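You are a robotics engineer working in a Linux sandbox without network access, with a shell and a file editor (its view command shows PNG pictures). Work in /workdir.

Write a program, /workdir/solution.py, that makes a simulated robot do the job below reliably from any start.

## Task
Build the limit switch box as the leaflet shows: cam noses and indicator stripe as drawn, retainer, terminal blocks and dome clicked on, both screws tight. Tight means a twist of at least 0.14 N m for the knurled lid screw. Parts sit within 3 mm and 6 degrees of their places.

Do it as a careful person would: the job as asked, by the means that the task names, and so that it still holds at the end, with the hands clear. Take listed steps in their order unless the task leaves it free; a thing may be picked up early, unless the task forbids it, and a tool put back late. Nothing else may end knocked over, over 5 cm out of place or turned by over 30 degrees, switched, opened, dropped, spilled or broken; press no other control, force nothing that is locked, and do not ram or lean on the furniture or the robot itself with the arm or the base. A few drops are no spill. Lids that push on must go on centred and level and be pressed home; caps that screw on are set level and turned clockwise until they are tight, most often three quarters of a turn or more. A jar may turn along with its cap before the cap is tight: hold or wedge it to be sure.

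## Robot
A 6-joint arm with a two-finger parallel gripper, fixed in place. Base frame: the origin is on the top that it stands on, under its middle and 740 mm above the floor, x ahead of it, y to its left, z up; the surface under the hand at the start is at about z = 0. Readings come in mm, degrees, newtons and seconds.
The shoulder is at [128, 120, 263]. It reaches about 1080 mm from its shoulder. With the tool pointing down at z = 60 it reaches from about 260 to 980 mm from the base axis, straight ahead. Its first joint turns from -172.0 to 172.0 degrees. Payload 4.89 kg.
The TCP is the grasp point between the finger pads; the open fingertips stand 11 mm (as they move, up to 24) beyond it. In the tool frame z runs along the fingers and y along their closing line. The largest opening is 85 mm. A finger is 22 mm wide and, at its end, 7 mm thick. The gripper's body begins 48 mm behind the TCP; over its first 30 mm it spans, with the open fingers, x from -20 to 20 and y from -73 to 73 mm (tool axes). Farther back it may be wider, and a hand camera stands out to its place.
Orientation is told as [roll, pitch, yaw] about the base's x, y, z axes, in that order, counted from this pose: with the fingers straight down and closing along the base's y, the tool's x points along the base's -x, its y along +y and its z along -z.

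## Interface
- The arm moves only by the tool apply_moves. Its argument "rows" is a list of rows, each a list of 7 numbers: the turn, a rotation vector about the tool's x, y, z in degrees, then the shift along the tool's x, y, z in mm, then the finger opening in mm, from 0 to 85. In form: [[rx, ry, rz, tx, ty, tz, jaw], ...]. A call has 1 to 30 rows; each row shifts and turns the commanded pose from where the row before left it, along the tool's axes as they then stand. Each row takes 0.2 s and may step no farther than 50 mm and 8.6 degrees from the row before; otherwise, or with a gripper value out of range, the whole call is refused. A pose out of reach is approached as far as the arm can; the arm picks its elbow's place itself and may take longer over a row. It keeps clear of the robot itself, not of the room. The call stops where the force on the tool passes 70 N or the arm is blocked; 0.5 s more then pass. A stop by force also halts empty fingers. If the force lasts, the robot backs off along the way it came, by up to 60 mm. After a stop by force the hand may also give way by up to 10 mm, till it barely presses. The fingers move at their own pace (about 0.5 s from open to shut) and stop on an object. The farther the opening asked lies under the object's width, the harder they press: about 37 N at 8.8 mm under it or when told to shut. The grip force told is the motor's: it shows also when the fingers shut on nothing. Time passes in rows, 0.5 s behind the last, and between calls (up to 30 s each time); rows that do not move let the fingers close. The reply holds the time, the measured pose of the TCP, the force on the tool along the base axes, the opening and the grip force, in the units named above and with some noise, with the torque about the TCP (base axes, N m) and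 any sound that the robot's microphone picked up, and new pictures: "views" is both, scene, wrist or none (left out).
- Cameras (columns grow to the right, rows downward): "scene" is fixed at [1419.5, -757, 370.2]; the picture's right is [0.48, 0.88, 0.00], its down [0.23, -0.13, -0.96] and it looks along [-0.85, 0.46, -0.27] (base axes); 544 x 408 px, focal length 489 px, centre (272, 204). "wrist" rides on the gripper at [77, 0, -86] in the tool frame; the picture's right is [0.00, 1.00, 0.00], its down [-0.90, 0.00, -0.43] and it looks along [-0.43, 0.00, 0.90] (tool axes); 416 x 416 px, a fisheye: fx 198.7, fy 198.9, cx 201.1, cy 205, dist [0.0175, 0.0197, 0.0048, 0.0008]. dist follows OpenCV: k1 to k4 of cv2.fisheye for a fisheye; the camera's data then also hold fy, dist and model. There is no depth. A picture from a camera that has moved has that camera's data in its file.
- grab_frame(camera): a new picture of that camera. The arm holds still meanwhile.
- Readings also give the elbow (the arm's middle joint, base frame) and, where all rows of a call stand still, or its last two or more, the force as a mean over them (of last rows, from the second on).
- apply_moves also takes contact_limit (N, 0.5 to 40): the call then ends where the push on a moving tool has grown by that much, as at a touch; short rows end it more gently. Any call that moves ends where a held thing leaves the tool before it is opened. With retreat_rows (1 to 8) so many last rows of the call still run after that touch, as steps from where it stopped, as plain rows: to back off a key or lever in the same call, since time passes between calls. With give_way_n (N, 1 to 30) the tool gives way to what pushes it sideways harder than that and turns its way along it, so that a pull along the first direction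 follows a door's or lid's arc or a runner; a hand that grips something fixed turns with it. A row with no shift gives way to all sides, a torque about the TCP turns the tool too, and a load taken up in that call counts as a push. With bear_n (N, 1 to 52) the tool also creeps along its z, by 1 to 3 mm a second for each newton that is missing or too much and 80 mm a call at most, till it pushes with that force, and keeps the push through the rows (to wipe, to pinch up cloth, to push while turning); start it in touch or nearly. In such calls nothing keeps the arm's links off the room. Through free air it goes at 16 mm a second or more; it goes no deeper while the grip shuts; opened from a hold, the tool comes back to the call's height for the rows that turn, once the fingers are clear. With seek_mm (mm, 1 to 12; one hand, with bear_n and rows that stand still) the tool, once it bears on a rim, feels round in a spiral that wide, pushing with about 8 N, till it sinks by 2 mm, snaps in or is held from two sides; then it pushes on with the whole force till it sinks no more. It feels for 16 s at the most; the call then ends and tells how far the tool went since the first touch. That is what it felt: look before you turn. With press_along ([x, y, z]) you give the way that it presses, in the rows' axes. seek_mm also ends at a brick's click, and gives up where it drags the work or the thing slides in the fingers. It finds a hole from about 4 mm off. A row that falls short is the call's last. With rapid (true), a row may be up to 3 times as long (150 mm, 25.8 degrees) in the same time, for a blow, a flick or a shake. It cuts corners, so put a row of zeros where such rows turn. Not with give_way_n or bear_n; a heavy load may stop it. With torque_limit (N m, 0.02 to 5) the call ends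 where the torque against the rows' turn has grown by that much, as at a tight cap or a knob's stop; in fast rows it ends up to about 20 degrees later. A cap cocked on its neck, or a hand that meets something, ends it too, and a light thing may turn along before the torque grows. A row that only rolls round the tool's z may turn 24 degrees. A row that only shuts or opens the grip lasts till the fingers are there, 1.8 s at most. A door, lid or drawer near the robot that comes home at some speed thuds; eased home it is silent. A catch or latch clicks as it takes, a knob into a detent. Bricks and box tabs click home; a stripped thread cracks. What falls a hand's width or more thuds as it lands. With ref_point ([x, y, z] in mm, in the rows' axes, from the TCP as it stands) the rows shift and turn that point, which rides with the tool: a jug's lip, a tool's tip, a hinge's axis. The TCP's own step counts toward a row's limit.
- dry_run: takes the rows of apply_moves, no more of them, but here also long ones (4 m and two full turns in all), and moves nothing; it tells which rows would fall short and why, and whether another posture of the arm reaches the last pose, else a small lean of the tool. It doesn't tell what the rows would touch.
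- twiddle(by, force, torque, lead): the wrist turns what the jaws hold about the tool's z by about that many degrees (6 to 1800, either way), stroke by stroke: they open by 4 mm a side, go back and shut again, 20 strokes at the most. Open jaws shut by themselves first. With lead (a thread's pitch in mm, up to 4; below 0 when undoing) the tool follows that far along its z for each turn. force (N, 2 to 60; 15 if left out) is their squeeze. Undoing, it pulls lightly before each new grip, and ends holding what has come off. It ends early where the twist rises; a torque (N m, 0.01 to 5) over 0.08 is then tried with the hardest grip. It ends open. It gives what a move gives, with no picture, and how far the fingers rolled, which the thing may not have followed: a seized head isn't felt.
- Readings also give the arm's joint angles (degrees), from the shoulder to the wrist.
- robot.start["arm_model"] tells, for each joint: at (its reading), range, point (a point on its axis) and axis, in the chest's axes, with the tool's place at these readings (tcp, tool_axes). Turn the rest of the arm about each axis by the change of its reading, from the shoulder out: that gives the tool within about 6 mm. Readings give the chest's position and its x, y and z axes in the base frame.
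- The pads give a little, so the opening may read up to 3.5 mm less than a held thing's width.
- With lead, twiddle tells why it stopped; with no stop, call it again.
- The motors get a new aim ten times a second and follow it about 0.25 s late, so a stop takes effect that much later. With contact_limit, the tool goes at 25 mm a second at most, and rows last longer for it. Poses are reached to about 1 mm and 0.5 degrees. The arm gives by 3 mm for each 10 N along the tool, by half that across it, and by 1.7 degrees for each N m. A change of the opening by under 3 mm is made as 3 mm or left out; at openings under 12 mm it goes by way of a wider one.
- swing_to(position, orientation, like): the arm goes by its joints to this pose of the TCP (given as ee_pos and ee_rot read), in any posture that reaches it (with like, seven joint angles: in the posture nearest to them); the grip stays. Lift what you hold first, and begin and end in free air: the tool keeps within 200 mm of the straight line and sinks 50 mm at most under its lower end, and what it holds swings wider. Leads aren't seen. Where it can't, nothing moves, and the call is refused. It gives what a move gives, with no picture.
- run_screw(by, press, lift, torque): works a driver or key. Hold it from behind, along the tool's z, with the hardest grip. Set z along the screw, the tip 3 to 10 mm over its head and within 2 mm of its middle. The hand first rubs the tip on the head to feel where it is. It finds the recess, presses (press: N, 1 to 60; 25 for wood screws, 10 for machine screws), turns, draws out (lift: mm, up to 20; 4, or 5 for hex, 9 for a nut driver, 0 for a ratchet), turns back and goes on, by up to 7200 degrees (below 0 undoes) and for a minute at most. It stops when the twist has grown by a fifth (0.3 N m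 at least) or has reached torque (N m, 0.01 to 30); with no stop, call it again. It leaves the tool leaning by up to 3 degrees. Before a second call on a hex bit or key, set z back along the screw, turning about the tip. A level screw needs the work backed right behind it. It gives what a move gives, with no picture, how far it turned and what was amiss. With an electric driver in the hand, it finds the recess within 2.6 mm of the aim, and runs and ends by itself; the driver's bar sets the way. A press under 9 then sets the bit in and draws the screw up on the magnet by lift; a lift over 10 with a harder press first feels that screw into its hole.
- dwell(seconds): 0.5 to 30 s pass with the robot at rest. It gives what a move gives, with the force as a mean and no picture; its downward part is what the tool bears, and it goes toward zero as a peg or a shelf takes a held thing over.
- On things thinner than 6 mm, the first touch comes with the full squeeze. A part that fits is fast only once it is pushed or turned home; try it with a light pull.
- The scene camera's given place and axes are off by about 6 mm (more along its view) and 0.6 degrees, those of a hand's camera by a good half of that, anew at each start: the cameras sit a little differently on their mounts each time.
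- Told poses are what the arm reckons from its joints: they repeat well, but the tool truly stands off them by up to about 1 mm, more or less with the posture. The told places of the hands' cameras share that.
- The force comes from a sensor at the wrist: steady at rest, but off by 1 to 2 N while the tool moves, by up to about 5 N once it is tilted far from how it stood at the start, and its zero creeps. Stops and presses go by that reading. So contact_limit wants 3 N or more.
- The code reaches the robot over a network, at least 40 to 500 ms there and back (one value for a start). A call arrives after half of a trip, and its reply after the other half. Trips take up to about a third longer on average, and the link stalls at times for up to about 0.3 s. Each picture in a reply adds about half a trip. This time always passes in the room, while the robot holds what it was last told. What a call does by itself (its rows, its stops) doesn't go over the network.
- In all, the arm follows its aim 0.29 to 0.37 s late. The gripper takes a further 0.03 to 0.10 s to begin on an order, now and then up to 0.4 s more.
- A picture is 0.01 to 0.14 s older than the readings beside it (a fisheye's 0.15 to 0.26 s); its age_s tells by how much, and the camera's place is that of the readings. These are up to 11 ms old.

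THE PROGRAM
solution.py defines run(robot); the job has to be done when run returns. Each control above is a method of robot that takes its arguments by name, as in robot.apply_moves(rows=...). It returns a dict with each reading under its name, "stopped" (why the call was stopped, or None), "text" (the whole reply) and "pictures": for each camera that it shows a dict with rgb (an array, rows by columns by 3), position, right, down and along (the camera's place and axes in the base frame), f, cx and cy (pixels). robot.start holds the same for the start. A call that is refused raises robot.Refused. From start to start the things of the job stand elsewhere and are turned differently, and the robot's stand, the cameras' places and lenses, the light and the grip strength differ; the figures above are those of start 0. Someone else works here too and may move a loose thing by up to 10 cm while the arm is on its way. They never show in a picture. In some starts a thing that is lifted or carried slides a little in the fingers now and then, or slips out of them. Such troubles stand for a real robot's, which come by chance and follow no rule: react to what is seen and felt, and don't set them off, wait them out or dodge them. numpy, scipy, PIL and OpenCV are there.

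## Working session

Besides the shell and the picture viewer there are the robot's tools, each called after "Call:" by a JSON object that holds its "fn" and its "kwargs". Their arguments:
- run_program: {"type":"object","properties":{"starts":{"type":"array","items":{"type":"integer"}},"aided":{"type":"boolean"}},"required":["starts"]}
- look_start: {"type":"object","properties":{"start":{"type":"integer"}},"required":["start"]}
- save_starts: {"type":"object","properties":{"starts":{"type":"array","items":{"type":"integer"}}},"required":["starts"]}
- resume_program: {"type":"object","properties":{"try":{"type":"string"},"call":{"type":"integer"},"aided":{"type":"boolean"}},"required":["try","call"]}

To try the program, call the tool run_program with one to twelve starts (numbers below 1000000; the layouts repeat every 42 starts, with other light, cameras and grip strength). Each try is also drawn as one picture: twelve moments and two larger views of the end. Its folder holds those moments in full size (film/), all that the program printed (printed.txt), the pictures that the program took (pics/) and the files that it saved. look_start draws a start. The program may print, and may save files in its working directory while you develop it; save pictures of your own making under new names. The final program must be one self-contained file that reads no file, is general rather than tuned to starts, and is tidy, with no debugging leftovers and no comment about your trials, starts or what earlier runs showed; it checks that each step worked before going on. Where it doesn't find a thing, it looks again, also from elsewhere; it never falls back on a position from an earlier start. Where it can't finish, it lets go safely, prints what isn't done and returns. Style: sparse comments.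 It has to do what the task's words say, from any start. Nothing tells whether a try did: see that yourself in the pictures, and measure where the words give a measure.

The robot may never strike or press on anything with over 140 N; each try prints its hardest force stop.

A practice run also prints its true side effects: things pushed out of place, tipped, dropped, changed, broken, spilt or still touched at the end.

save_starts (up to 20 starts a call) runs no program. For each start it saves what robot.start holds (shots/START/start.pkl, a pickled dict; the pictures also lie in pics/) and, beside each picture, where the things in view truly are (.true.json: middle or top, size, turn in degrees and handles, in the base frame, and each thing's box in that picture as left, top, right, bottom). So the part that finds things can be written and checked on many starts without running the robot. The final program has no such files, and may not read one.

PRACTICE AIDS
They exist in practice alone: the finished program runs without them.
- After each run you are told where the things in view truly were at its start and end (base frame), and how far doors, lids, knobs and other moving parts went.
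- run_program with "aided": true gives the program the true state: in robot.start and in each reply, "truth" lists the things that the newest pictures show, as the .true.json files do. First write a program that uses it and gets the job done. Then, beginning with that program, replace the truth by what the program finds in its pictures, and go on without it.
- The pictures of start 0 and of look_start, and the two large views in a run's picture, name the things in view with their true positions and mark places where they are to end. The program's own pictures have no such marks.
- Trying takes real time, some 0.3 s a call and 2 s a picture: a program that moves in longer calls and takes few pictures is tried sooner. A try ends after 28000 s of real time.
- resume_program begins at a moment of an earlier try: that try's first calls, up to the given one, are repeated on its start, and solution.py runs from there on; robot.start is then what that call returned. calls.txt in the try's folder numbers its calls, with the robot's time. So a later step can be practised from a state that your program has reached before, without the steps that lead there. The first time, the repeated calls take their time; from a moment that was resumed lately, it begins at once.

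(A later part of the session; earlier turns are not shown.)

```bash
cd /workdir && cat src/25_reach.py src/30_arm.py src/60_handling.py
```

```text
# ---------------------------------------------------------------- reach and free space

SHOULDER = np.array([60.0, 0.0, 263.0])
UPPER_ARM, FOREARM, WRIST_SIDE, WRIST_LINK, HAND_LENGTH = 425.0, 392.0, 134.0, 100.0, 242.0
MAST, MAST_BEARING = np.array([-67.0, -170.0]), -107.0
LINK_RADII = np.repeat([60, 50, 56, 44, 54, 44], [2, 10, 5, 10, 3, 16])


def posture(tools):
    """For a stack of tool poses: which are in reach, the first and last joint's angles, and points in the links."""
    pointing = tools[:, :3, 2]
    wrist = tools[:, :3, 3] - HAND_LENGTH * pointing - SHOULDER
    radius = np.hypot(wrist[:, 0], wrist[:, 1])
    first = np.arctan2(wrist[:, 1], wrist[:, 0]) - np.arcsin(np.minimum(WRIST_SIDE / radius, 1))
    ahead = np.c_[np.cos(first), np.sin(first), 0 * first]
    side = np.cross(EZ, ahead)
    link = unit(np.cross(pointing, side))
    bend = wrist - WRIST_LINK * link
    out, up = (bend * ahead).sum(1), bend[:, 2]
    span = np.hypot(out, up)
    cosine = (span ** 2 + UPPER_ARM ** 2 - FOREARM ** 2) / (2 * span * UPPER_ARM)
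    rise = np.arctan2(up, out) + np.arccos(np.clip(cosine, -1, 1))
    elbow = UPPER_ARM * (np.cos(rise)[:, None] * ahead + np.sin(rise)[:, None] * EZ)
    across = tools[:, :3, 0]
    last = np.degrees(np.arctan2((np.cross(across, link) * pointing).sum(1), -(link * across).sum(1)))
    inner = bend - 127 * side
    runs = [(130 * side, 158 * side, 2), (0.1 * elbow + 138 * side, 0.94 * elbow + 138 * side, 10),
            (elbow + 150 * side, elbow + 27 * side, 5), (elbow + 7 * side, inner + 0.1 * (inner - elbow), 13),
            (inner - 30 * side, bend, 6), (bend - 45 * link, wrist - 20 * link, 5),
            (wrist - 45 * pointing, wrist + 70 * pointing, 5)]
    links = np.concatenate([np.linspace(a, b, n, axis=1) for a, b, n in runs], axis=1) + SHOULDER
    in_reach = (span < 812) & (span > 157) & (radius > 190) & (np.abs(last) < 168)
    in_reach &= (np.linalg.norm(links[..., :2] - MAST, axis=2) > LINK_RADII + 48).all(1)
    in_reach &= np.degrees(first) > MAST_BEARING
    return in_reach, np.degrees(first), last, links


def pointing_down(position, yaw=0.0, lean=0.0):
    """A tool pose; a positive lean, about the closing line, lifts the camera's side."""
    return flat(*position, yaw) @ spin(EY, lean) @ DOWN


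def bearing_of(point):
    return np.degrees(np.arctan2(point[1] - SHOULDER[1], point[0] - SHOULDER[0]))


def around_base(bearing, radius, z):
    angle = np.radians(bearing)
    return np.array([SHOULDER[0] + radius * np.cos(angle), SHOULDER[1] + radius * np.sin(angle), z])


def sweep(start, goal):
    """Poses, a third of a row apart, that swing round the base and keep the last joint within its range."""
    ends = []
    for tool, _, first, last in zip((start, goal), *posture(np.array([start, goal]))[:3]):
        wrist = tool[:3, 3] - HAND_LENGTH * tool[:3, 2]
        swing = unit(np.cross(tool[:3, 2], EZ)) * tilt_of(tool @ DOWN)
        twist = first - last + wrap(yaw_of(frame(turn=-swing) @ tool @ DOWN) - first + last)
        ends.append([bearing_of(wrist), np.linalg.norm((wrist - SHOULDER)[:2]), tool[2, 3], twist, *swing])

    def between(n):
        values = np.linspace(*ends, n + 1)
        tools = np.tile(np.eye(4), (n + 1, 1, 1))
        turn = Rotation.from_rotvec(values[:, 4:], degrees=True) * Rotation.from_rotvec(values[:, 3:4] * EZ, True)
        tools[:, :3, :3] = turn.as_matrix() @ DOWN[:3, :3]
        tools[:, :3, 3] = around_base(*values[:, :3].T).T + HAND_LENGTH * tools[:, :3, 2] * [1, 1, 0]
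        return tools

    rough = between(6)
    rows = 6 * np.max([apart(a, b) for a, b in zip(rough, rough[1:])] / np.array([47, 8.1]))
    return between(3 * max(1, int(np.ceil(rows))))


def board_gap(leaflet, points):
    """How far the points are from the leaflet's board."""
    local = carry(inv(leaflet @ BOARD), points) - [0, BOARD_SIZE[1] / 2, -2.5]
    return np.linalg.norm(np.maximum(np.abs(local) - [*BOARD_SIZE / 2, 2.5], 0), axis=-1)


ROBOT_BODY = (Shape().prism(rect(280, 356, x=13, y=-41), 68, 100, 0).prism(circle(80, 60), 100, 330, 0)
              .prism(circle(120), 0, 68, 0))


class Room:
    """Heights of all that stands on the table, widened by margins for the fingers, for travel and for the links."""
    CELL, CORNER, SIZE = 2.0, np.array([-400.0, -1250.0]), (1250, 850)

    def __init__(self, things, leaflet, bearing, failed, unseen_height):
        self.leaflet, self.failed, self.unseen_height = leaflet, failed, unseen_height
        self.hub = pointing_down(around_base(bearing, 560, 330), bearing)
        heights = self.paint([(ROBOT_BODY, np.eye(4)), *things])
        self.wide = np.kron(widened(widened(heights, 3)[2::5, 2::5], 4), np.ones((5, 5), np.float32))
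        heights = np.maximum(heights, widened(self.paint([(LEAFLET_BULK, leaflet)]), 2))
        self.tight = widened(heights, 1)
        self.roomy = widened(self.tight, 4)

    def paint(self, things):
        heights = np.zeros(self.SIZE, np.float32)
        pieces = [carry(pose, corners) for shape, pose in things for corners in shape.corners]
        for piece in sorted(pieces, key=lambda corners: corners[:, 2].max()):
            outline = np.round(hull((piece[:, :2] - self.CORNER) / self.CELL) * 16).astype(np.int32)
            cv2.fillConvexPoly(heights, outline, float(piece[:, 2].max() + 1), shift=4)
        return heights

    def height(self, layer, points):
        cells = np.round((points[..., :2] - self.CORNER) / self.CELL).astype(int)
        return layer[np.clip(cells[..., 1], 0, self.SIZE[0] - 1), np.clip(cells[..., 0], 0, self.SIZE[1] - 1)]

    def distances(self, level):
        """A layer that tells how far each place is from anything that reaches this height."""
        return cv2.distanceTransform((self.tight < level).astype(np.uint8), cv2.DIST_L2, 5) * self.CELL

    def clearance(self, tools, points, layer, floor=0.0):
        """How high the lowest of these tool-frame points stays over the things, for each tool pose."""
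        world = points @ tools[:, :3, :3].transpose(0, 2, 1) + tools[:, None, :3, 3]
        return (world[..., 2] - np.maximum(self.height(layer, world), floor)).min(1)

    def arm_fits(self, tools, reserve=1.0):
        """Which poses the arm can take; the reserve is for those that are chosen ahead and may yet shift a little."""
        in_reach, _, last, links = posture(tools)
        over = links[..., 2] - self.height(self.wide, links) - LINK_RADII
        return (in_reach & (np.abs(last) < 168 - 4 * reserve) & (over[:, 5:] > 6 + 3 * reserve).all(1)
                & (board_gap(self.leaflet, links) > LINK_RADII + 12 + 12 * reserve).all(1))

    def is_untried(self, tool):
        """Whether this pose of the hand is unlike those in which something has gone wrong."""
        return all(np.greater(apart(tool, other), (25, 14)).any() for other in self.failed)

    def route(self, start, goal, points):
        """Poses that lead up from the start, across and down to the goal; None where there is no free way."""
        lowest = max(start[2, 3], goal[2, 3])
        for height in (lowest, *np.arange(lowest + 15, max(460, lowest + 100), 20)):
            up, down = self.climb(start, height), self.climb(goal, height)
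            if up and down:
                corners = up + down[::-1]
                legs = [sweep(a, b) for a, b in zip(corners, corners[1:])]
                tools = np.concatenate(legs)
                if (self.arm_fits(tools[1:], 0).all()
                        and self.clearance(tools, points, self.roomy, self.unseen_height).min() > 8):
                    return [up[0], *(tool for leg in legs for tool in leg[3::3]), goal]
        return None

    def climb(self, tool, height):
        """Straight up as far as the arm reaches, then up and toward the middle of its reach."""
        straight = np.array([raised(tool, rise) for rise in np.linspace(0, height - tool[2, 3], 12)])
        in_reach = posture(straight)[0]
        if in_reach[1:].all():
            return [straight[-1]]
        inward = around_base(bearing_of(tool[:3, 3]), 560, tool[2, 3]) - tool[:3, 3]
        pulled = np.array([frame(inward * share) @ straight[-1] for share in np.linspace(0.05, 1, 20)])
        fits = self.arm_fits(pulled)
        return [straight[np.argmin(in_reach[1:])], pulled[fits.argmax()]] if fits.any() else None


# ---------------------------------------------------------------- the arm

STILL = [0.0] * 6
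TIGHT_TWIST, THREAD_PITCH = 0.21, 0.8


class Arm:
    """Keeps track of the commanded pose and turns poses into rows."""

    def __init__(self, robot):
        self.robot = robot
        self.mount, self.camera_offsets, self.clicked = np.eye(4), [], False
        self.read(robot.start)
        self.aim, self.doubt, self.jaw = self.pose.copy(), 0.3, 85.0

    def read(self, reply):
        self.reply = reply
        self.pose = placed(DOWN, reply["ee_pos"])
        self.pose[:3, :3] = Rotation.from_euler("xyz", reply["ee_rot"], degrees=True).as_matrix() @ DOWN[:3, :3]
        self.opening = reply["opening"]
        self.stopped = reply["stopped"] or any(words in reply["text"] for words in ("out of reach", "leant on"))
        self.force = np.array(reply.get("mean force", reply["contact_force"]))
        self.clicked |= any(sound in reply["text"].partition("heard:")[2] for sound in ("snap", "click"))
        return reply

    def rows(self, path, speed):
        rows, at = [], self.aim
        for goal in path:
            distance, angle = apart(at, goal)
            turn = turn_of(inv(at) @ goal)
            n = int(np.ceil(max(distance / (0.2 * speed), angle / 8.5) - 1e-4))
            shift = (goal[:3, 3] - at[:3, 3]) / max(n, 1)
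            for _ in range(n):
                rows.append([*(turn / n), *(shift @ at[:3, :3])])
                at = placed(at @ frame(turn=turn / n), at[:3, 3] + shift)
        return rows

    def send(self, rows, **options):
        return self.read(self.robot.apply_moves(rows=[[*map(float, row), self.jaw] for row in rows], **options))

    def move(self, *path, speed=248, settle=0, **options):
        """Follows the poses; tells whether it got to the last one."""
        rows = self.rows(path, speed) + [STILL] * settle
        turning = any(apart(self.aim, goal)[1] > 0.5 for goal in path)
        for first in range(0, len(rows), 30):
            self.send(rows[first:first + 30], **options)
            if self.stopped:
                self.lose_aim(turning)
                return False
        self.aim = path[-1].copy()
        if settle and not options:
            self.learn_aim()
        return True

    def lose_aim(self, turned=True):
        self.aim, self.doubt = placed(self.pose if turned else self.aim, self.pose[:3, 3]), 1.0

    def learn_aim(self):
        """At rest in free air, the measured pose tells where the commanded one lies."""
        distance, angle = apart(self.aim, self.pose)
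        if distance > 1.6 or angle > 0.9:
            self.aim, self.doubt = self.pose.copy(), 0.4
        else:
            gain = self.doubt ** 2 / (self.doubt ** 2 + 0.4 ** 2)
            self.aim[:3, 3] += gain * (self.pose[:3, 3] - self.aim[:3, 3])
            self.doubt = max(0.15, self.doubt * np.sqrt(1 - gain))

    def reach(self, *path, speed=248):
        """Like move, but comes to rest at the last pose and corrects what is left over."""
        arrived = self.move(*path, speed=speed, settle=3)
        distance, angle = apart(self.pose, path[-1])
        if arrived and (distance > 1.6 or angle > 0.9):
            arrived = self.move(path[-1], speed=speed, settle=3)
        return arrived

    def grip(self, opening):
        self.jaw = float(np.clip(opening, 0, 85))
        self.send([STILL] * 3)

    def twiddle(self, angle):
        """Turns what is between the fingers clockwise; tells whether it ended by getting tight."""
        reply = self.read(self.robot.twiddle(by=angle, force=15, torque=TIGHT_TWIST, lead=THREAD_PITCH))
        self.lose_aim()
        self.jaw = self.opening
        return "rose to the torque" in reply["text"]

    def look(self):
        picture = self.robot.grab_frame(camera="wrist")["pictures"]["wrist"]
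        told = frame(picture["position"])
        axes = np.column_stack([picture[key] for key in ("right", "down", "along")])
        told[:3, :3] = Rotation.from_matrix(axes).as_matrix()
        # The told camera and tool poses differ by a steady shift; the camera's is the later reading.
        tool = told @ inv(CAMERA)
        self.camera_offsets.append(tool[:3, 3] - self.pose[:3, 3])
        tool[:3, 3] -= np.median(self.camera_offsets[-25:], axis=0)
        return View(picture, tool, self.opening, self.mount)


# ---------------------------------------------------------------- taking and putting down

class Handler:
    """Takes things, watches them in the fingers and sets them down."""

    def __init__(self, arm, bench):
        self.arm, self.bench = arm, bench
        self.load = self.held = self.doubted = None
        self.width = self.lean = 0.0
        self.leaflet_home, self.leaflet_trail = None, [(0, 0, 0)]

    def travel(self, goal, room):
        points = hand_points(round(self.width if self.load else self.arm.jaw))
        if self.load:
            skin = self.load.shape.skin[::7]
            if self.load.kind is SHAFT:
                skin = np.vstack([skin, skin - 30 * EZ])
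            points = np.vstack([points, carry(self.held, skin)])
        path = room.route(self.arm.aim, goal, points)
        if path is None:
            raise OutOfReach("the arm finds no free way")
        arrived = self.arm.reach(*path)
        self.check_grip()
        if not arrived:
            self.bench.failed.append(raised(goal, -35))
            raise Mishap("the arm was stopped on its way")

    def lift(self, height):
        self.arm.reach(raised(self.arm.aim, height), speed=120)
        self.check_grip()

    def touch_down(self, goal, speed=20, limit=5):
        """Moves gently toward the goal; tells how far over it the hand has stopped."""
        self.arm.move(goal, speed=speed, contact_limit=limit)
        self.check_grip()
        return self.arm.pose[2, 3] - goal[2, 3]

    def check_grip(self):
        """The opening tells when the part has left the fingers or has sunk to where it is narrower."""
        arm, thing = self.arm, self.load
        if not thing or arm.opening > self.width - 1.5:
            return
        if arm.opening < max(3, arm.jaw + 1):
            self.load = None
            self.bench.unsettled.append(arm.pose[:3, 3])
            self.bench.things += [thing] * (thing.kind is SHAFT)
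            raise Mishap(f"the {thing.kind.name} has left the fingers")
        self.width, pose = arm.opening, arm.pose @ self.held
        sunk = next((depth for depth in range(40) if self.width + 1.5 > np.ptp(
            between_pads(thing.kind, raised(pose, -depth), arm.pose, finger_tip(self.width)))), 0)
        self.held = inv(arm.pose) @ raised(pose, -sunk - 2)
        raise Mishap(f"the {thing.kind.name} has sunk in the fingers")

    def confirm(self, thing):
        """From over the part: the motion that takes its known pose to where it truly lies."""
        view, screens = self.bench.look(), self.bench.screens(thing)
        seen, score = locate(thing.shape, [thing.pose], [view], 5, screens)
        note('pre', round(score, 2), round(thing.score, 2), seen[:3, 3] - thing.pose[:3, 3])  #dev
        if score > 0.5 * thing.score and apart(seen, thing.pose)[0] < 2.5:
            seen = refine(thing.shape, thing.pose, [view, *thing.views], NEAR_TABLE, screens)
            turns = thing.kind.period or tilt_of(seen) > 10
            return seen @ inv(thing.pose) if turns else frame(seen[:3, 3] - thing.pose[:3, 3])
        if self.doubted is not None and apart(self.doubted, thing.pose)[0] < 1.5:
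            return np.eye(4)
        self.doubted = thing.pose
        sketch(view, [(thing.shape, thing.pose)])  #dev
        raise Mishap(f"the {thing.kind.name} is not where it was")

    def take(self, thing, grasp):
        """Closes the fingers on a part; tells whether it sits squarely between them."""
        arm, bench = self.arm, self.bench
        arm.jaw = float(grasp.opening)
        self.travel(raised(grasp.tool, 40), bench.room())
        shift = self.confirm(thing)
        tool = shift @ grasp.tool
        tool[2, 3] = grasp.tool[2, 3] + np.clip(tool[2, 3] - grasp.tool[2, 3], -0.5, 1)
        arm.reach(raised(tool, 28))
        if not arm.move(tool, speed=25, contact_limit=6, settle=2) and arm.pose[2, 3] > tool[2, 3] + 1.5:
            self.lift(40)
            bench.unsettled.append(thing.middle)
            bench.failed.append(tool)
            raise Mishap(f"the fingers met something beside the {thing.kind.name}")
        arm.grip(grasp.width - thing.kind.squeeze)
        note('closed', round(grasp.width, 1), arm.opening, arm.reply['grasp_force'])  #dev
        if not max(2, grasp.width - 5) < arm.opening < grasp.opening - 2:
            self.let_go(grasp.opening, 40)
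            bench.failed.append(tool)
            raise Mishap(f"the fingers did not close on the {thing.kind.name}")
        self.load, self.width, self.lean = thing, arm.opening, grasp.lean
        self.held = inv(arm.pose) @ shift @ grasp.part
        self.held[1, 3] = grasp.held[1, 3]
        bench.things.remove(thing)
        return arm.opening < grasp.width + 2

    def best_hold(self, view, axes, spread, turns=(0,), swings=(0,), shifts=(0,), **options):
        """The part's likeliest place in the fingers, sought about the hand's axes, and how much it explains."""
        shape, expected = self.load.shape, view.tool @ self.held
        pivot = carry(expected, self.load.kind.core.mean(0))
        guesses = [nudged(expected, np.r_[0, 0, 0, axes @ (0, swing, turn)], pivot)
                   for turn in turns for swing in swings]
        guesses = scan(shape, guesses, [view], np.outer(shifts, axes[:, 0]), keep=5)
        fits = [refine(shape, pose, [view], np.array(spread), axes=axes, **options) for pose in guesses]
        lengths = np.array([np.ptp(view.project(carry(pose, shape.points))[:, 1]) for pose in (expected, *fits)])
        ratings = np.array([match_score(shape, pose, [view]) - 0.25 for pose in fits]) * lengths[1:] / lengths[0]
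        change = inv(view.tool) @ fits[ratings.argmax()]  #dev
        note('hold', len(shifts), round(ratings.max() + .25, 2), change[:3, 3] - self.held[:3, 3], turn_of(change @ inv(self.held)))  #dev
        sketch(view, [(shape, fits[ratings.argmax()])])  #dev
        return inv(view.tool) @ fits[ratings.argmax()], ratings.max()

    def measure_load(self):
        """Just after closing, the part's height is known, so one picture tells its place in the fingers."""
        view = self.bench.look()
        turns = np.arange(-9, 9.1, 1.5) if self.load.kind is SCREW else (0,)
        self.held, _ = self.best_hold(view, (view.tool @ spin(EY, -self.lean))[:3, :3], (0.6, 0.3, 0.1, 0.1, 0.1, 2),
                                      turns, screens=self.bench.screens(self.load))

    def has_slid(self):
        """Whether the latest picture shows the part plainly better at another place in the fingers."""
        view, kind = self.bench.latest, self.load.kind
        axes, turns = view.tool[:3, :3], np.arange(-8, 8.1, 2) if kind is SCREW else (0,)
        self.held, rating = self.best_hold(view, axes, (0.15, 0.3, 0.05, 0.1, 0.1, 1), turns, reaches=(2, 1.5))
        swings = range(-24, 25, 3) if kind in (SCREW, LID) else (0,)
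        held, better = self.best_hold(view, axes, (1, 0.3, 0.1, 0.1, 1, 2), (0,), swings, np.arange(-10, 10.1, 0.7))
        moved = np.linalg.norm(carry(held, kind.shape.points) - carry(self.held, kind.shape.points), axis=1).max()
        if moved > 1.5 and better > rating + 0.1:
            self.held = held
            return True
        return False

    def let_go(self, opening, height):
        self.load = None
        self.arm.grip(opening)
        self.lift(height)

    def set_down(self, tool):
        """Stands the part on the table with the hand at this pose."""
        thing = self.load
        self.travel(raised(tool, 32), self.bench.room())
        if self.touch_down(raised(tool, -3), 25, 4) > 14:
            self.bench.failed.append(tool)
            self.lift(35)
            self.bench.unsettled.append(tool[:3, 3])
            raise Mishap("something lies where a part was to be put down")
        thing.pose, thing.score, thing.views = self.arm.pose @ self.held, 0.0, ()
        self.bench.things.append(thing)
        self.let_go(self.width + 10, 45)

    def put_aside(self, lean, suits=lambda pose: True):
        """Sets the part down at a free place, if possible in a pose that suits what comes next."""
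        kind, bench = self.load.kind, self.bench
        spots = free_spots(kind, self.arm.aim, self.held, lean, round(self.width) + 10, bench.room(), bench.places)
        tools = list(itertools.islice(spots, 150))
        for tool in itertools.chain((tool for tool in tools if suits(tool @ self.held)), tools):
            with contextlib.suppress(OutOfReach):
                return self.set_down(tool)
        raise Stuck(f"there is no free place for the {kind.name}")

    def bear(self, force, rows, **options):
        """Pushes straight down with this force."""
        self.arm.send(rows, bear_n=force, press_along=(-self.arm.pose[2, :3]).tolist(), **options)
        self.arm.lose_aim()
        self.check_grip()

    def drag_clear(self, thing):
        """Draws a part that can't be gripped where it lies into the open."""
        arm, bench = self.arm, self.bench
        vague = [other for other in bench.things if other.colour is not None and not other.kind]
        plan = (dragging(thing.kind, thing.pose, bench.room(thing))
                or dragging(thing.kind, thing.pose, bench.room(thing, *vague)))
        if not plan:
            raise OutOfReach(f"the {thing.kind.name} can't be reached")
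        start, shift = plan
        note('drag', shift)  #dev
        arm.jaw = 0.0
        self.travel(raised(start, 40), bench.room())
        self.touch_down(raised(start, -3), 25, 4)
        self.bear(5, [STILL] * 2 + arm.rows([frame(shift) @ arm.aim], 15))
        self.lift(40)
        bench.things.remove(thing)
        bench.unsettled.append(thing.middle)

    def slide_leaflet(self, way):
        """Takes the leaflet by its upper edge and moves it through these offsets."""
        arm, bench = self.arm, self.bench
        for _ in range(3):
            with contextlib.suppress(Mishap):
                bench.locate_leaflet()
                poses = np.array([bench.leaflet, *(slid(self.leaflet_home, *offset) for offset in way)])
                grip = min(LEAFLET_GRIP, LEAFLET_GRIP @ flat(yaw=180),
                           key=lambda grip: np.abs(posture(poses @ grip)[2]).max())
                start, *tools = poses @ grip
                arm.jaw = 50.0
                self.travel(start @ frame((0, 0, -50)), bench.room())
                held = arm.move(start, speed=25, contact_limit=6)
                if held:
                    arm.grip(0)
                    held = 1 < arm.opening < 12
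                if held:
                    note('leaflet held', arm.opening, arm.force)  #dev
                    arm.move(raised(start, 3), speed=25)
                    held = arm.move(*(raised(tool, 3) for tool in tools), speed=25, contact_limit=15)
                    arm.move(placed(arm.aim, [*arm.aim[:2, 3], start[2, 3]]), speed=25, settle=2)
                    bench.leaflet = flat(*(arm.pose @ inv(grip))[:2, 3], 0, yaw_of(arm.pose @ inv(grip)))
                arm.grip(50)
                arm.reach(arm.aim @ frame((0, 0, -55)), speed=100)
                if held:
                    return bench.locate_leaflet()
        raise Stuck("the leaflet could not be moved")

    def make_way(self, margin=26):
        """Moves the leaflet aside if the upper arm would strike it; tells whether it did."""
        way = leaflet_way(self.leaflet_home, self.leaflet_trail[-1], self.bench.box.pose, self.bench.things, margin)
        note('way', way)  #dev
        if way:
            self.slide_leaflet(way)
            self.leaflet_trail += way
        return bool(way)

    def put_leaflet_back(self):
        trail = self.leaflet_trail[1:]
        if trail:
            self.slide_leaflet([*trail[-2::-1], np.divide(trail[0], 3)])
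            del self.leaflet_trail[1:]
```

```bash
cd /workdir && cat src/45_bench.py
```

```text
# ---------------------------------------------------------------- the bench

class Stuck(Exception):
    """The job can't go on."""


class OutOfReach(Stuck):
    """The arm finds no free way to a part."""


class Mishap(Exception):
    """A step went wrong in a way that a fresh attempt may mend."""


@dataclasses.dataclass(eq=False)
class Thing:
    """Something on the table; its kind is None until it has been seen from close by."""
    shape: Shape
    pose: np.ndarray
    kind: Kind = None
    colour: np.ndarray = None
    fixed: bool = False
    score: float = 0.0
    views: tuple = ()

    @property
    def middle(self):
        return carry(self.pose, self.shape.middle)

    @property
    def corners(self):
        return carry(self.pose, self.shape.points)

    @property
    def is_large(self):
        return self.fixed or self.kind in (LID, SHAFT)

    def beside(self, other):
        return np.linalg.norm((self.middle - other.middle)[:2])

    def covers(self, other):
        outline = hull(self.corners[:, :2]).astype(np.float32)
        return cv2.pointPolygonTest(outline, other.middle[:2].tolist(), True) > -3


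def places_within(pose, length, width, step=25):
    """Places on the table, within the arm's reach, that fill a rectangle about the pose."""
    x, y = np.meshgrid(np.arange(-length / 2, length / 2 + 1, step), np.arange(-width / 2, width / 2 + 1, step))
    places = carry(pose, np.c_[x.ravel(), y.ravel(), np.full(x.size, 6.0)])
    return places[(np.linalg.norm((places - SHOULDER)[:, :2], axis=1) < 1090) & (places[:, 0] > -50)]


class Bench:
    """What is known of the things on the table, and the ways to look at them."""

    def __init__(self, arm):
        self.arm = arm
        self.things, self.blanks, self.unsettled, self.failed = [], [], [], []
        self.leaflet = self.box = self.stand = self.tint = self.latest = self.places = None

    def solids(self, *without):
        return [(thing.shape, thing.pose) for thing in self.things if thing not in without]

    def large_solids(self, *without):
        large = [thing for thing in self.things if thing.is_large and thing not in without]
        return [(LEAFLET, self.leaflet), *((thing.shape, thing.pose) for thing in large)]

    def screens(self, thing):
        """The known things that may hide this one."""
        near = [other for other in self.things if other.kind and not other.fixed and other.beside(thing) < 70]
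        return self.large_solids(thing, *near) + [(other.shape, other.pose) for other in near if other is not thing]

    def room(self, *without):
        plate = [(FIXTURE_PLATE, self.box.pose)] if self.box else []
        bearing = bearing_of(self.box.middle) if self.box else 0.0
        tall_ones_known = {LID, SHAFT} <= {thing.kind for thing in self.things}
        return Room(self.solids(*without) + plate, self.leaflet, bearing, self.failed, 56 if tall_ones_known else 130)

    def look(self):
        self.latest = self.arm.look()
        return self.latest

    def view_from(self, tool, room):
        """A picture from this pose with open fingers, or None where no way leads there."""
        path = room.route(self.arm.aim, tool, hand_points(85)) if room.arm_fits(tool[None])[0] else None
        if path is None:
            return None
        self.arm.jaw = 85.0
        return self.look() if self.arm.reach(*path) else None

    def shows(self, tool, places, solids):
        eye = (tool @ CAMERA)[:3, 3]
        shown = self.latest.would_show(tool, places)
        for shape, pose in [(ROBOT_BODY, np.eye(4)), *solids]:
            shown &= ~shape.hides(carry(inv(pose), places), carry(inv(pose), eye))
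        return shown

    def look_around(self):
        """Finds the leaflet without swinging the base far, since the upper arm might strike it."""
        arm, views = self.arm, []
        start = posture(arm.aim[None])[1][0]
        ahead = max(start, MAST_BEARING + 12)
        aside = ahead - 25 if ahead > -8 else ahead + 20
        arm.move(raised(arm.aim, max(0, 400 - arm.aim[2, 3])))
        arm.move(*sweep(arm.aim, nudged(arm.aim, np.r_[0, 0, 0, 0, 0, ahead - start], SHOULDER))[3::3])
        for first, reach, height, turns in ((ahead, 520, 490, (0, 120, -120)), (aside, 480, 560, (-60, 60, 160)),
                                            (ahead, 360, 600, (60, -60, -160))):
            position = around_base(first + np.degrees(np.arcsin(WRIST_SIDE / reach)), reach, height)
            for turn in turns:
                arm.reach(*sweep(arm.aim, pointing_down(position, first + turn))[3::3])
                views.append(self.look())
            self.tint = table_tint(views)
            self.leaflet, score = find_leaflet(views, self.tint)
            if score > 0.55:
                break
        if score < 0.3:
            raise Stuck("the leaflet was not found")
        return views

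    def edge_past_leaflet(self):
        """Where the arm can only get in front of the leaflet by passing close to its corner, does so slowly."""
        bearing = bearing_of(carry(self.leaflet, (0, 150, 0)))
        front = pointing_down(around_base(bearing, 450, 520), bearing)
        if not self.room().route(self.arm.aim, front, hand_points(85)):
            note('edging past')  #dev
            self.arm.reach(*sweep(self.arm.aim, front)[3::3], speed=70)
            self.locate_leaflet()

    def locate_leaflet(self):
        """Looks afresh at where the leaflet stands."""
        room, views = self.room(), []
        for x, turn in ((-40, 0), (120, 90), (60, 180), (60, -90)):
            if len(views) < 2:
                tool = pointing_down(carry(self.leaflet, (x, 80, 350)), yaw_of(self.leaflet) + turn)
                views += filter(None, [self.view_from(tool, room)])
        if views:
            pose = refine(LEAFLET, self.leaflet, views, ON_TABLE, reaches=(6, 5, 3, 2, 2))
            fit = pose, match_score(LEAFLET, pose, views)
            note('leaflet', len(views), round(fit[1], 2), (inv(self.leaflet) @ pose)[:3, 3], round(yaw_of(inv(self.leaflet) @ pose), 1))  #dev
            if fit[1] < 0.5:
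                fit = max(fit, find_leaflet(views, self.tint), key=lambda fit: fit[1])
            self.leaflet = fit[0]

    def survey(self, places, earlier=(), height=315):
        """Takes pictures until these places have been seen well from two sides."""
        room, solids = self.room(), self.large_solids()

        def worth(tool):
            return self.shows(tool, places, solids) * np.minimum(1.4 * sight((tool @ CAMERA)[:3, 3], places), 0.5)

        stands = places.mean(0) + shift_grid(420, 84)
        stands = [spot for spot in stands if np.linalg.norm(places - spot, axis=1).min() < 150]
        tools = np.array([pointing_down((*spot[:2], height), bearing_of(spot) + turn)
                          for spot in stands for turn in (-110, -20, 70)])
        tools = tools[room.arm_fits(tools) & (room.clearance(tools, hand_points(85), room.roomy) > 15)]
        gains = np.array([worth(tool) for tool in tools]).reshape(len(tools), len(places))
        need = np.maximum(1 - sum(worth(view.tool) for view in earlier), np.zeros(len(places)))
        views = list(earlier)
        while len(tools) and len(views) < len(earlier) + 12:
            gain = np.minimum(gains, need).sum(1)
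            if gain.max() < 3:
                break
            best = (gain / (1500 + np.linalg.norm(tools[:, :3, 3] - self.arm.aim[:3, 3], axis=1))).argmax()
            view = self.view_from(tools[best], room)
            if view:
                views.append(view)
                need = np.maximum(need - gains[best], 0)
            gains[np.linalg.norm(tools[:, :3, 3] - tools[best, :3, 3], axis=1) < 1] = 0
        return views

    def find_large(self, views, shapes):
        """The best place for each of these shapes among the large pale patches, where it fits well."""
        rated, room = [], self.room()
        for patch in pale_patches(views, self.tint, self.large_solids()):
            near = [max(views, key=lambda view: sight(view.eye, patch[:3, 3])
                        * self.shows(view.tool, patch[None, :3, 3], self.large_solids())[0])]
            for turn in (-20, 70, -110, 160):
                if len(near) < 2:
                    tool = pointing_down(patch[:3, 3] + 190 * EZ, bearing_of(patch[:3, 3]) + turn)
                    near += filter(None, [self.view_from(tool, room)])
            guesses = [patch @ flat(yaw=yaw) for yaw in (0, -5, 5, 180, 175, 185)]
            fits = {shape: locate(shape, [guess @ frame(-shape.middle * [1, 1, 0]) for guess in guesses], near[-1:], 22,
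                                  [(LEAFLET, self.leaflet)]) for shape in (HOUSING, LOADED_STAND, LID.shape)}
            note('large', patch[:2, 3], len(near), [round(float(fit[1]), 2) for fit in fits.values()])  #dev
            for shape in shapes:
                rival = max(score for other, (_, score) in fits.items() if other is not shape)
                rated.append((fits[shape][1] - 0.5 * rival, shape, fits[shape][0]))
        found = {}
        for shape in shapes:
            options = [(rating, pose) for rating, other, pose in rated if other is shape and rating > 0.17]
            if shape is LOADED_STAND:
                options = [option for option in options if apart(option[1], found.get(HOUSING, option[1]))[0] < 330]
            if options:
                found[shape] = max(options, key=lambda option: option[0])[1]
        return found

    def find_fixtures(self, views):
        """Finds the housing and the stand with the shaft in it; returns all pictures taken so far."""
        for length, width, height in ((600, 350, 315), (1100, 700, 380), (1400, 1000, 330)):
            views = self.survey(places_within(self.leaflet @ flat(y=-width / 2), length, width), views, height)
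            self.leaflet = refine(LEAFLET, self.leaflet, views, ON_TABLE, reaches=(5, 3, 2))
            found = self.find_large(views, (HOUSING, LOADED_STAND, LID.shape))
            if HOUSING in found and LOADED_STAND in found:
                self.box, self.stand = Thing(HOUSING, found[HOUSING]), Thing(STAND, found[LOADED_STAND])
                self.box.fixed = self.stand.fixed = True
                shaft = Thing(SHAFT.shape, self.stand.pose @ SHAFT_IN_STAND, SHAFT, score=0.5)
                self.things += [self.box, self.stand, shaft]
                if LID.shape in found and apart(found[LID.shape], self.box.pose)[0] > 60:
                    self.things.append(Thing(LID.shape, found[LID.shape], LID, score=0.5))
                return views
        raise Stuck("the housing or the shaft's stand was not found")

    def calibrate(self):
        """Looks at the housing from all round, for its exact place and the camera's seat."""
        room, views = self.room(), []
        middle = self.box.pose[:3, 3]
        for yaw, lean in ((-135, 0), (-45, 0), (45, 0), (135, 0), (70, -22), (-20, 25), (-110, -22)):
            lowest = pointing_down(middle + 100 * EZ, bearing_of(middle) - 15 + yaw, lean) @ frame((-35, 0, 0))
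            tools = np.array([raised(lowest, height) for height in (0, 20, 45, 75)])
            tools = tools[room.arm_fits(tools) & (room.clearance(tools, hand_points(85), room.roomy) > 12)]
            views += filter(None, [self.view_from(tool, room) for tool in tools[:1]])
        if len(views) < 4:
            raise Stuck("the housing can't be seen from enough sides")
        pose = calibrate(HOUSING, self.box.pose, views)
        if match_score(HOUSING, pose, views) < 0.45:
            raise Stuck("the housing doesn't look as it should")
        self.box.pose = flat(*pose[:3, 3], yaw_of(pose))

    def update_large(self, views):
        """Corrects the places of the large things, now that the camera's seat is known."""
        self.leaflet = refine(LEAFLET, self.leaflet, views, ON_TABLE, reaches=(5, 3, 2))
        for thing in self.things:
            if thing is self.stand or thing.kind in (LID, SHAFT):
                near = sorted(views, key=lambda view: -sight(view.eye, thing.middle))[:4]
                before = thing.pose  #dev
                if thing.kind is SHAFT:
                    thing.pose = self.stand.pose @ SHAFT_IN_STAND
                else:
                    thing.pose = refine(thing.shape, thing.pose, near, ON_TABLE, self.large_solids(thing), (4, 3, 2, 2))
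                note('update', thing.pose[:3, 3], (thing.pose - before)[:3, 3])  #dev

    def drift(self, screens):
        """How the box has seemingly moved in the latest picture, through the arm's errors in this posture."""
        target = next((thing for thing in self.things if thing.fixed and thing.kind is LID), self.box)
        screens = screens + self.large_solids(target)
        pose = refine(target.shape, target.pose, [self.latest], np.array([0.7, 0.7, 0.5, 0, 0, 0.2]), screens, (2, 1.5))
        score = match_score(target.shape, pose, [self.latest], screens)
        note('drift', round(score, 2), pose[:3, 3] - target.pose[:3, 3], round(yaw_of(pose @ inv(target.pose)), 2))  #dev
        return pose @ inv(target.pose) if score > 0.45 and apart(pose, target.pose)[0] < 2 else np.eye(4)

    def mark_places(self):
        """Places amid the things, which are sure to be on the table."""
        outline = hull([thing.middle[:2] for thing in self.things]).astype(np.float32)
        places = places_within(self.box.pose, 1100, 700, 15) * [1, 1, 0]
        self.places = places[[cv2.pointPolygonTest(outline, place[:2].tolist(), False) > 0 for place in places]]

    def take_stock(self, views, around=None):
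        """Brings the list of loose things up to date where the pictures show the table well, or just around a thing."""
        if not any(thing.kind is LID for thing in self.things):
            for pose in self.find_large(views, [LID.shape]).values():
                self.things.append(Thing(LID.shape, pose, LID, score=0.5))
        masked = self.large_solids(around) + ([(around.shape, around.pose)] if around else [])
        spots, seen = small_spots(views, self.tint, masked)
        new = []
        for outline, colour in spots:
            middle = (outline.min(0) + outline.max(0)) / 2
            if (np.abs(carry(inv(self.box.pose), (*middle, 0))) < (600, 400, 50)).all() and middle[0] > -60:
                new.append(Thing(Shape().prism(outline - middle, 0, 24, 0), flat(*middle), colour=colour))
        old = [thing for thing in self.things if not thing.is_large and thing is not around]
        if around:
            new = [thing for thing in new if thing.beside(around) < 80]
            old = [thing for thing in old if thing.beside(around) < 95]
        for thing in old:
            same = [spot for spot in new if spot.beside(thing) < 12]
            cell = (thing.middle[:2] - GROUND[0, 0, :2]) / GROUND_CELL
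            if same and (thing.kind or around):
                new.remove(same[0])
            elif same or sample(seen.astype(np.float32), cell[None])[0] > 0.3 and not around:
                self.things.remove(thing)
        self.things += new

    def look_closely(self, thing, count=2):
        """Pictures of a thing from close by and from different sides."""
        room, solids, target = self.room(), self.large_solids(thing), thing.middle
        corners = thing.corners
        corners = np.vstack([target, corners[corners[:, :2].argmin(0)], corners[corners[:, :2].argmax(0)]])
        corners[:, 2] = target[2] + 3
        options = list(itertools.product(range(0, 360, 20), (-30, -15, 0, 15, 30, 45), (67, 100, 150, 220)))
        tools = np.array([pointing_down(target, yaw, lean) @ frame((-55, 0, -back)) for yaw, lean, back in options])
        costs = np.array([0.7 * abs(lean + 12) + 0.5 * back for _, lean, back in options])
        free = room.arm_fits(tools) & (room.clearance(tools, hand_points(85), room.roomy, room.unseen_height) > 8)
        tools, costs, views = tools[free], costs[free], []
        costs += 150 * np.array([1 - self.shows(tool, corners, solids).mean() for tool in tools])
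        sights = unit((tools @ CAMERA)[:, :3, 3] - target)
        for _ in range(count + 6):
            if len(views) == count or not np.isfinite(costs).any():
                break
            best = (costs + 0.05 * np.abs(posture(tools)[2] - posture(self.arm.aim[None])[2])).argmin()
            view = self.view_from(tools[best], room)
            spread = np.degrees(np.arccos(np.minimum(sights @ sights[best], 1)))
            costs += np.where(spread < 5, np.inf, 2.5 * np.maximum(40 - spread, 0))
            views += [view] if view else []
        return views

    def examine(self, thing, wanted):
        """Works out what a thing is and how it lies; returns the pictures, or nothing where no part fits them."""
        views = self.look_closely(thing)
        if not views:
            raise OutOfReach(f"the {wanted.name} can't be reached")
        screens, place = self.large_solids(thing), np.r_[thing.middle[:2], self.box.pose[2, 3]]
        fits = {}
        if thing.kind:
            if thing.score:
                fits[thing.kind] = locate(thing.shape, [thing.pose], views, 10, screens, NEAR_TABLE)
            radius = 36 if thing.kind is SCREW else 22
            kinds = [] if fits and fits[thing.kind][1] > 0.42 else [thing.kind]
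        else:
            radius = np.ptp(thing.shape.points[:, :2], axis=0).max() * 0.4 + 4
            kinds = [kind for kind in SMALL_KINDS if kind is wanted or kind.mismatch(thing.colour) < 2.5]
        for kind in kinds:
            fit = best_lie(kind, place, radius, views, screens)
            fits[kind] = max(fit, fits.get(kind, fit), key=lambda fit: fit[1])
        ratings = {kind: score - 0.04 * max(0, kind.mismatch(colour_of(kind.shape, pose, views)) - 3)
                   for kind, (pose, score) in fits.items()}
        kind = max(ratings, key=ratings.get)
        note('examine', thing.middle, {k.name[:8]: (round(fits[k][1], 2), round(r, 2)) for k, r in ratings.items()})  #dev
        if ratings[kind] < (0.28 if self.misses(thing) and kind is wanted else 0.33):
            return None
        thing.kind, thing.shape, thing.views, (thing.pose, thing.score) = kind, kind.shape, views, fits[kind]
        self.things = [other for other in self.things if other is thing or other.is_large or not thing.covers(other)]
        self.take_stock(views, around=thing)
        return views

    def search(self, place, size=300):
        self.take_stock(self.survey(places_within(frame(place * [1, 1, 0]), size, size), height=280))

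    def start_afresh(self):
        """Forgets the small things, in case a false one is in the way, and looks for them anew."""
        self.things = [thing for thing in self.things if thing.is_large]
        self.take_stock(self.survey(places_within(self.box.pose, 1080, 680)))

    def misses(self, thing):
        """How often a close look at this place has shown no part."""
        return sum(np.linalg.norm((thing.middle - place)[:2]) < 20 for place in self.blanks)

    def find(self, kind):
        """A loose part of this kind, freshly seen from close by."""
        def doubt(thing):
            misses = self.misses(thing)
            if thing.kind:
                return 3 * misses
            length = max(cv2.minAreaRect(thing.shape.points[:, :2].astype(np.float32))[1])
            hidden = carry(inv(self.leaflet), thing.middle)[1] > 90
            oversize = abs(length - 6 - np.ptp(kind.shape.points, axis=0).max())
            return 0.1 + kind.mismatch(thing.colour) + oversize / 15 + 3 * (misses + hidden)

        while self.unsettled:
            self.search(self.unsettled.pop())
        searches = [(1080, 680, 315), (1400, 1000, 360), (1100, 750, 240)]
        for _ in range(14):
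            thing = min((t for t in self.things if not t.fixed and t.kind in (None, kind)), key=doubt, default=None)
            if searches and (thing is None or doubt(thing) > 13 - 3 * len(searches)):
                length, width, height = searches.pop(0)
                self.take_stock(self.survey(places_within(self.box.pose, length, width), height=height))
            elif thing is None:
                break
            elif not self.examine(thing, kind):
                self.blanks.append(thing.middle)
                self.things.remove(thing)
                self.search(thing.middle)
            elif thing.kind is kind:
                return thing
        raise OutOfReach(f"the {kind.name} was not found")
```

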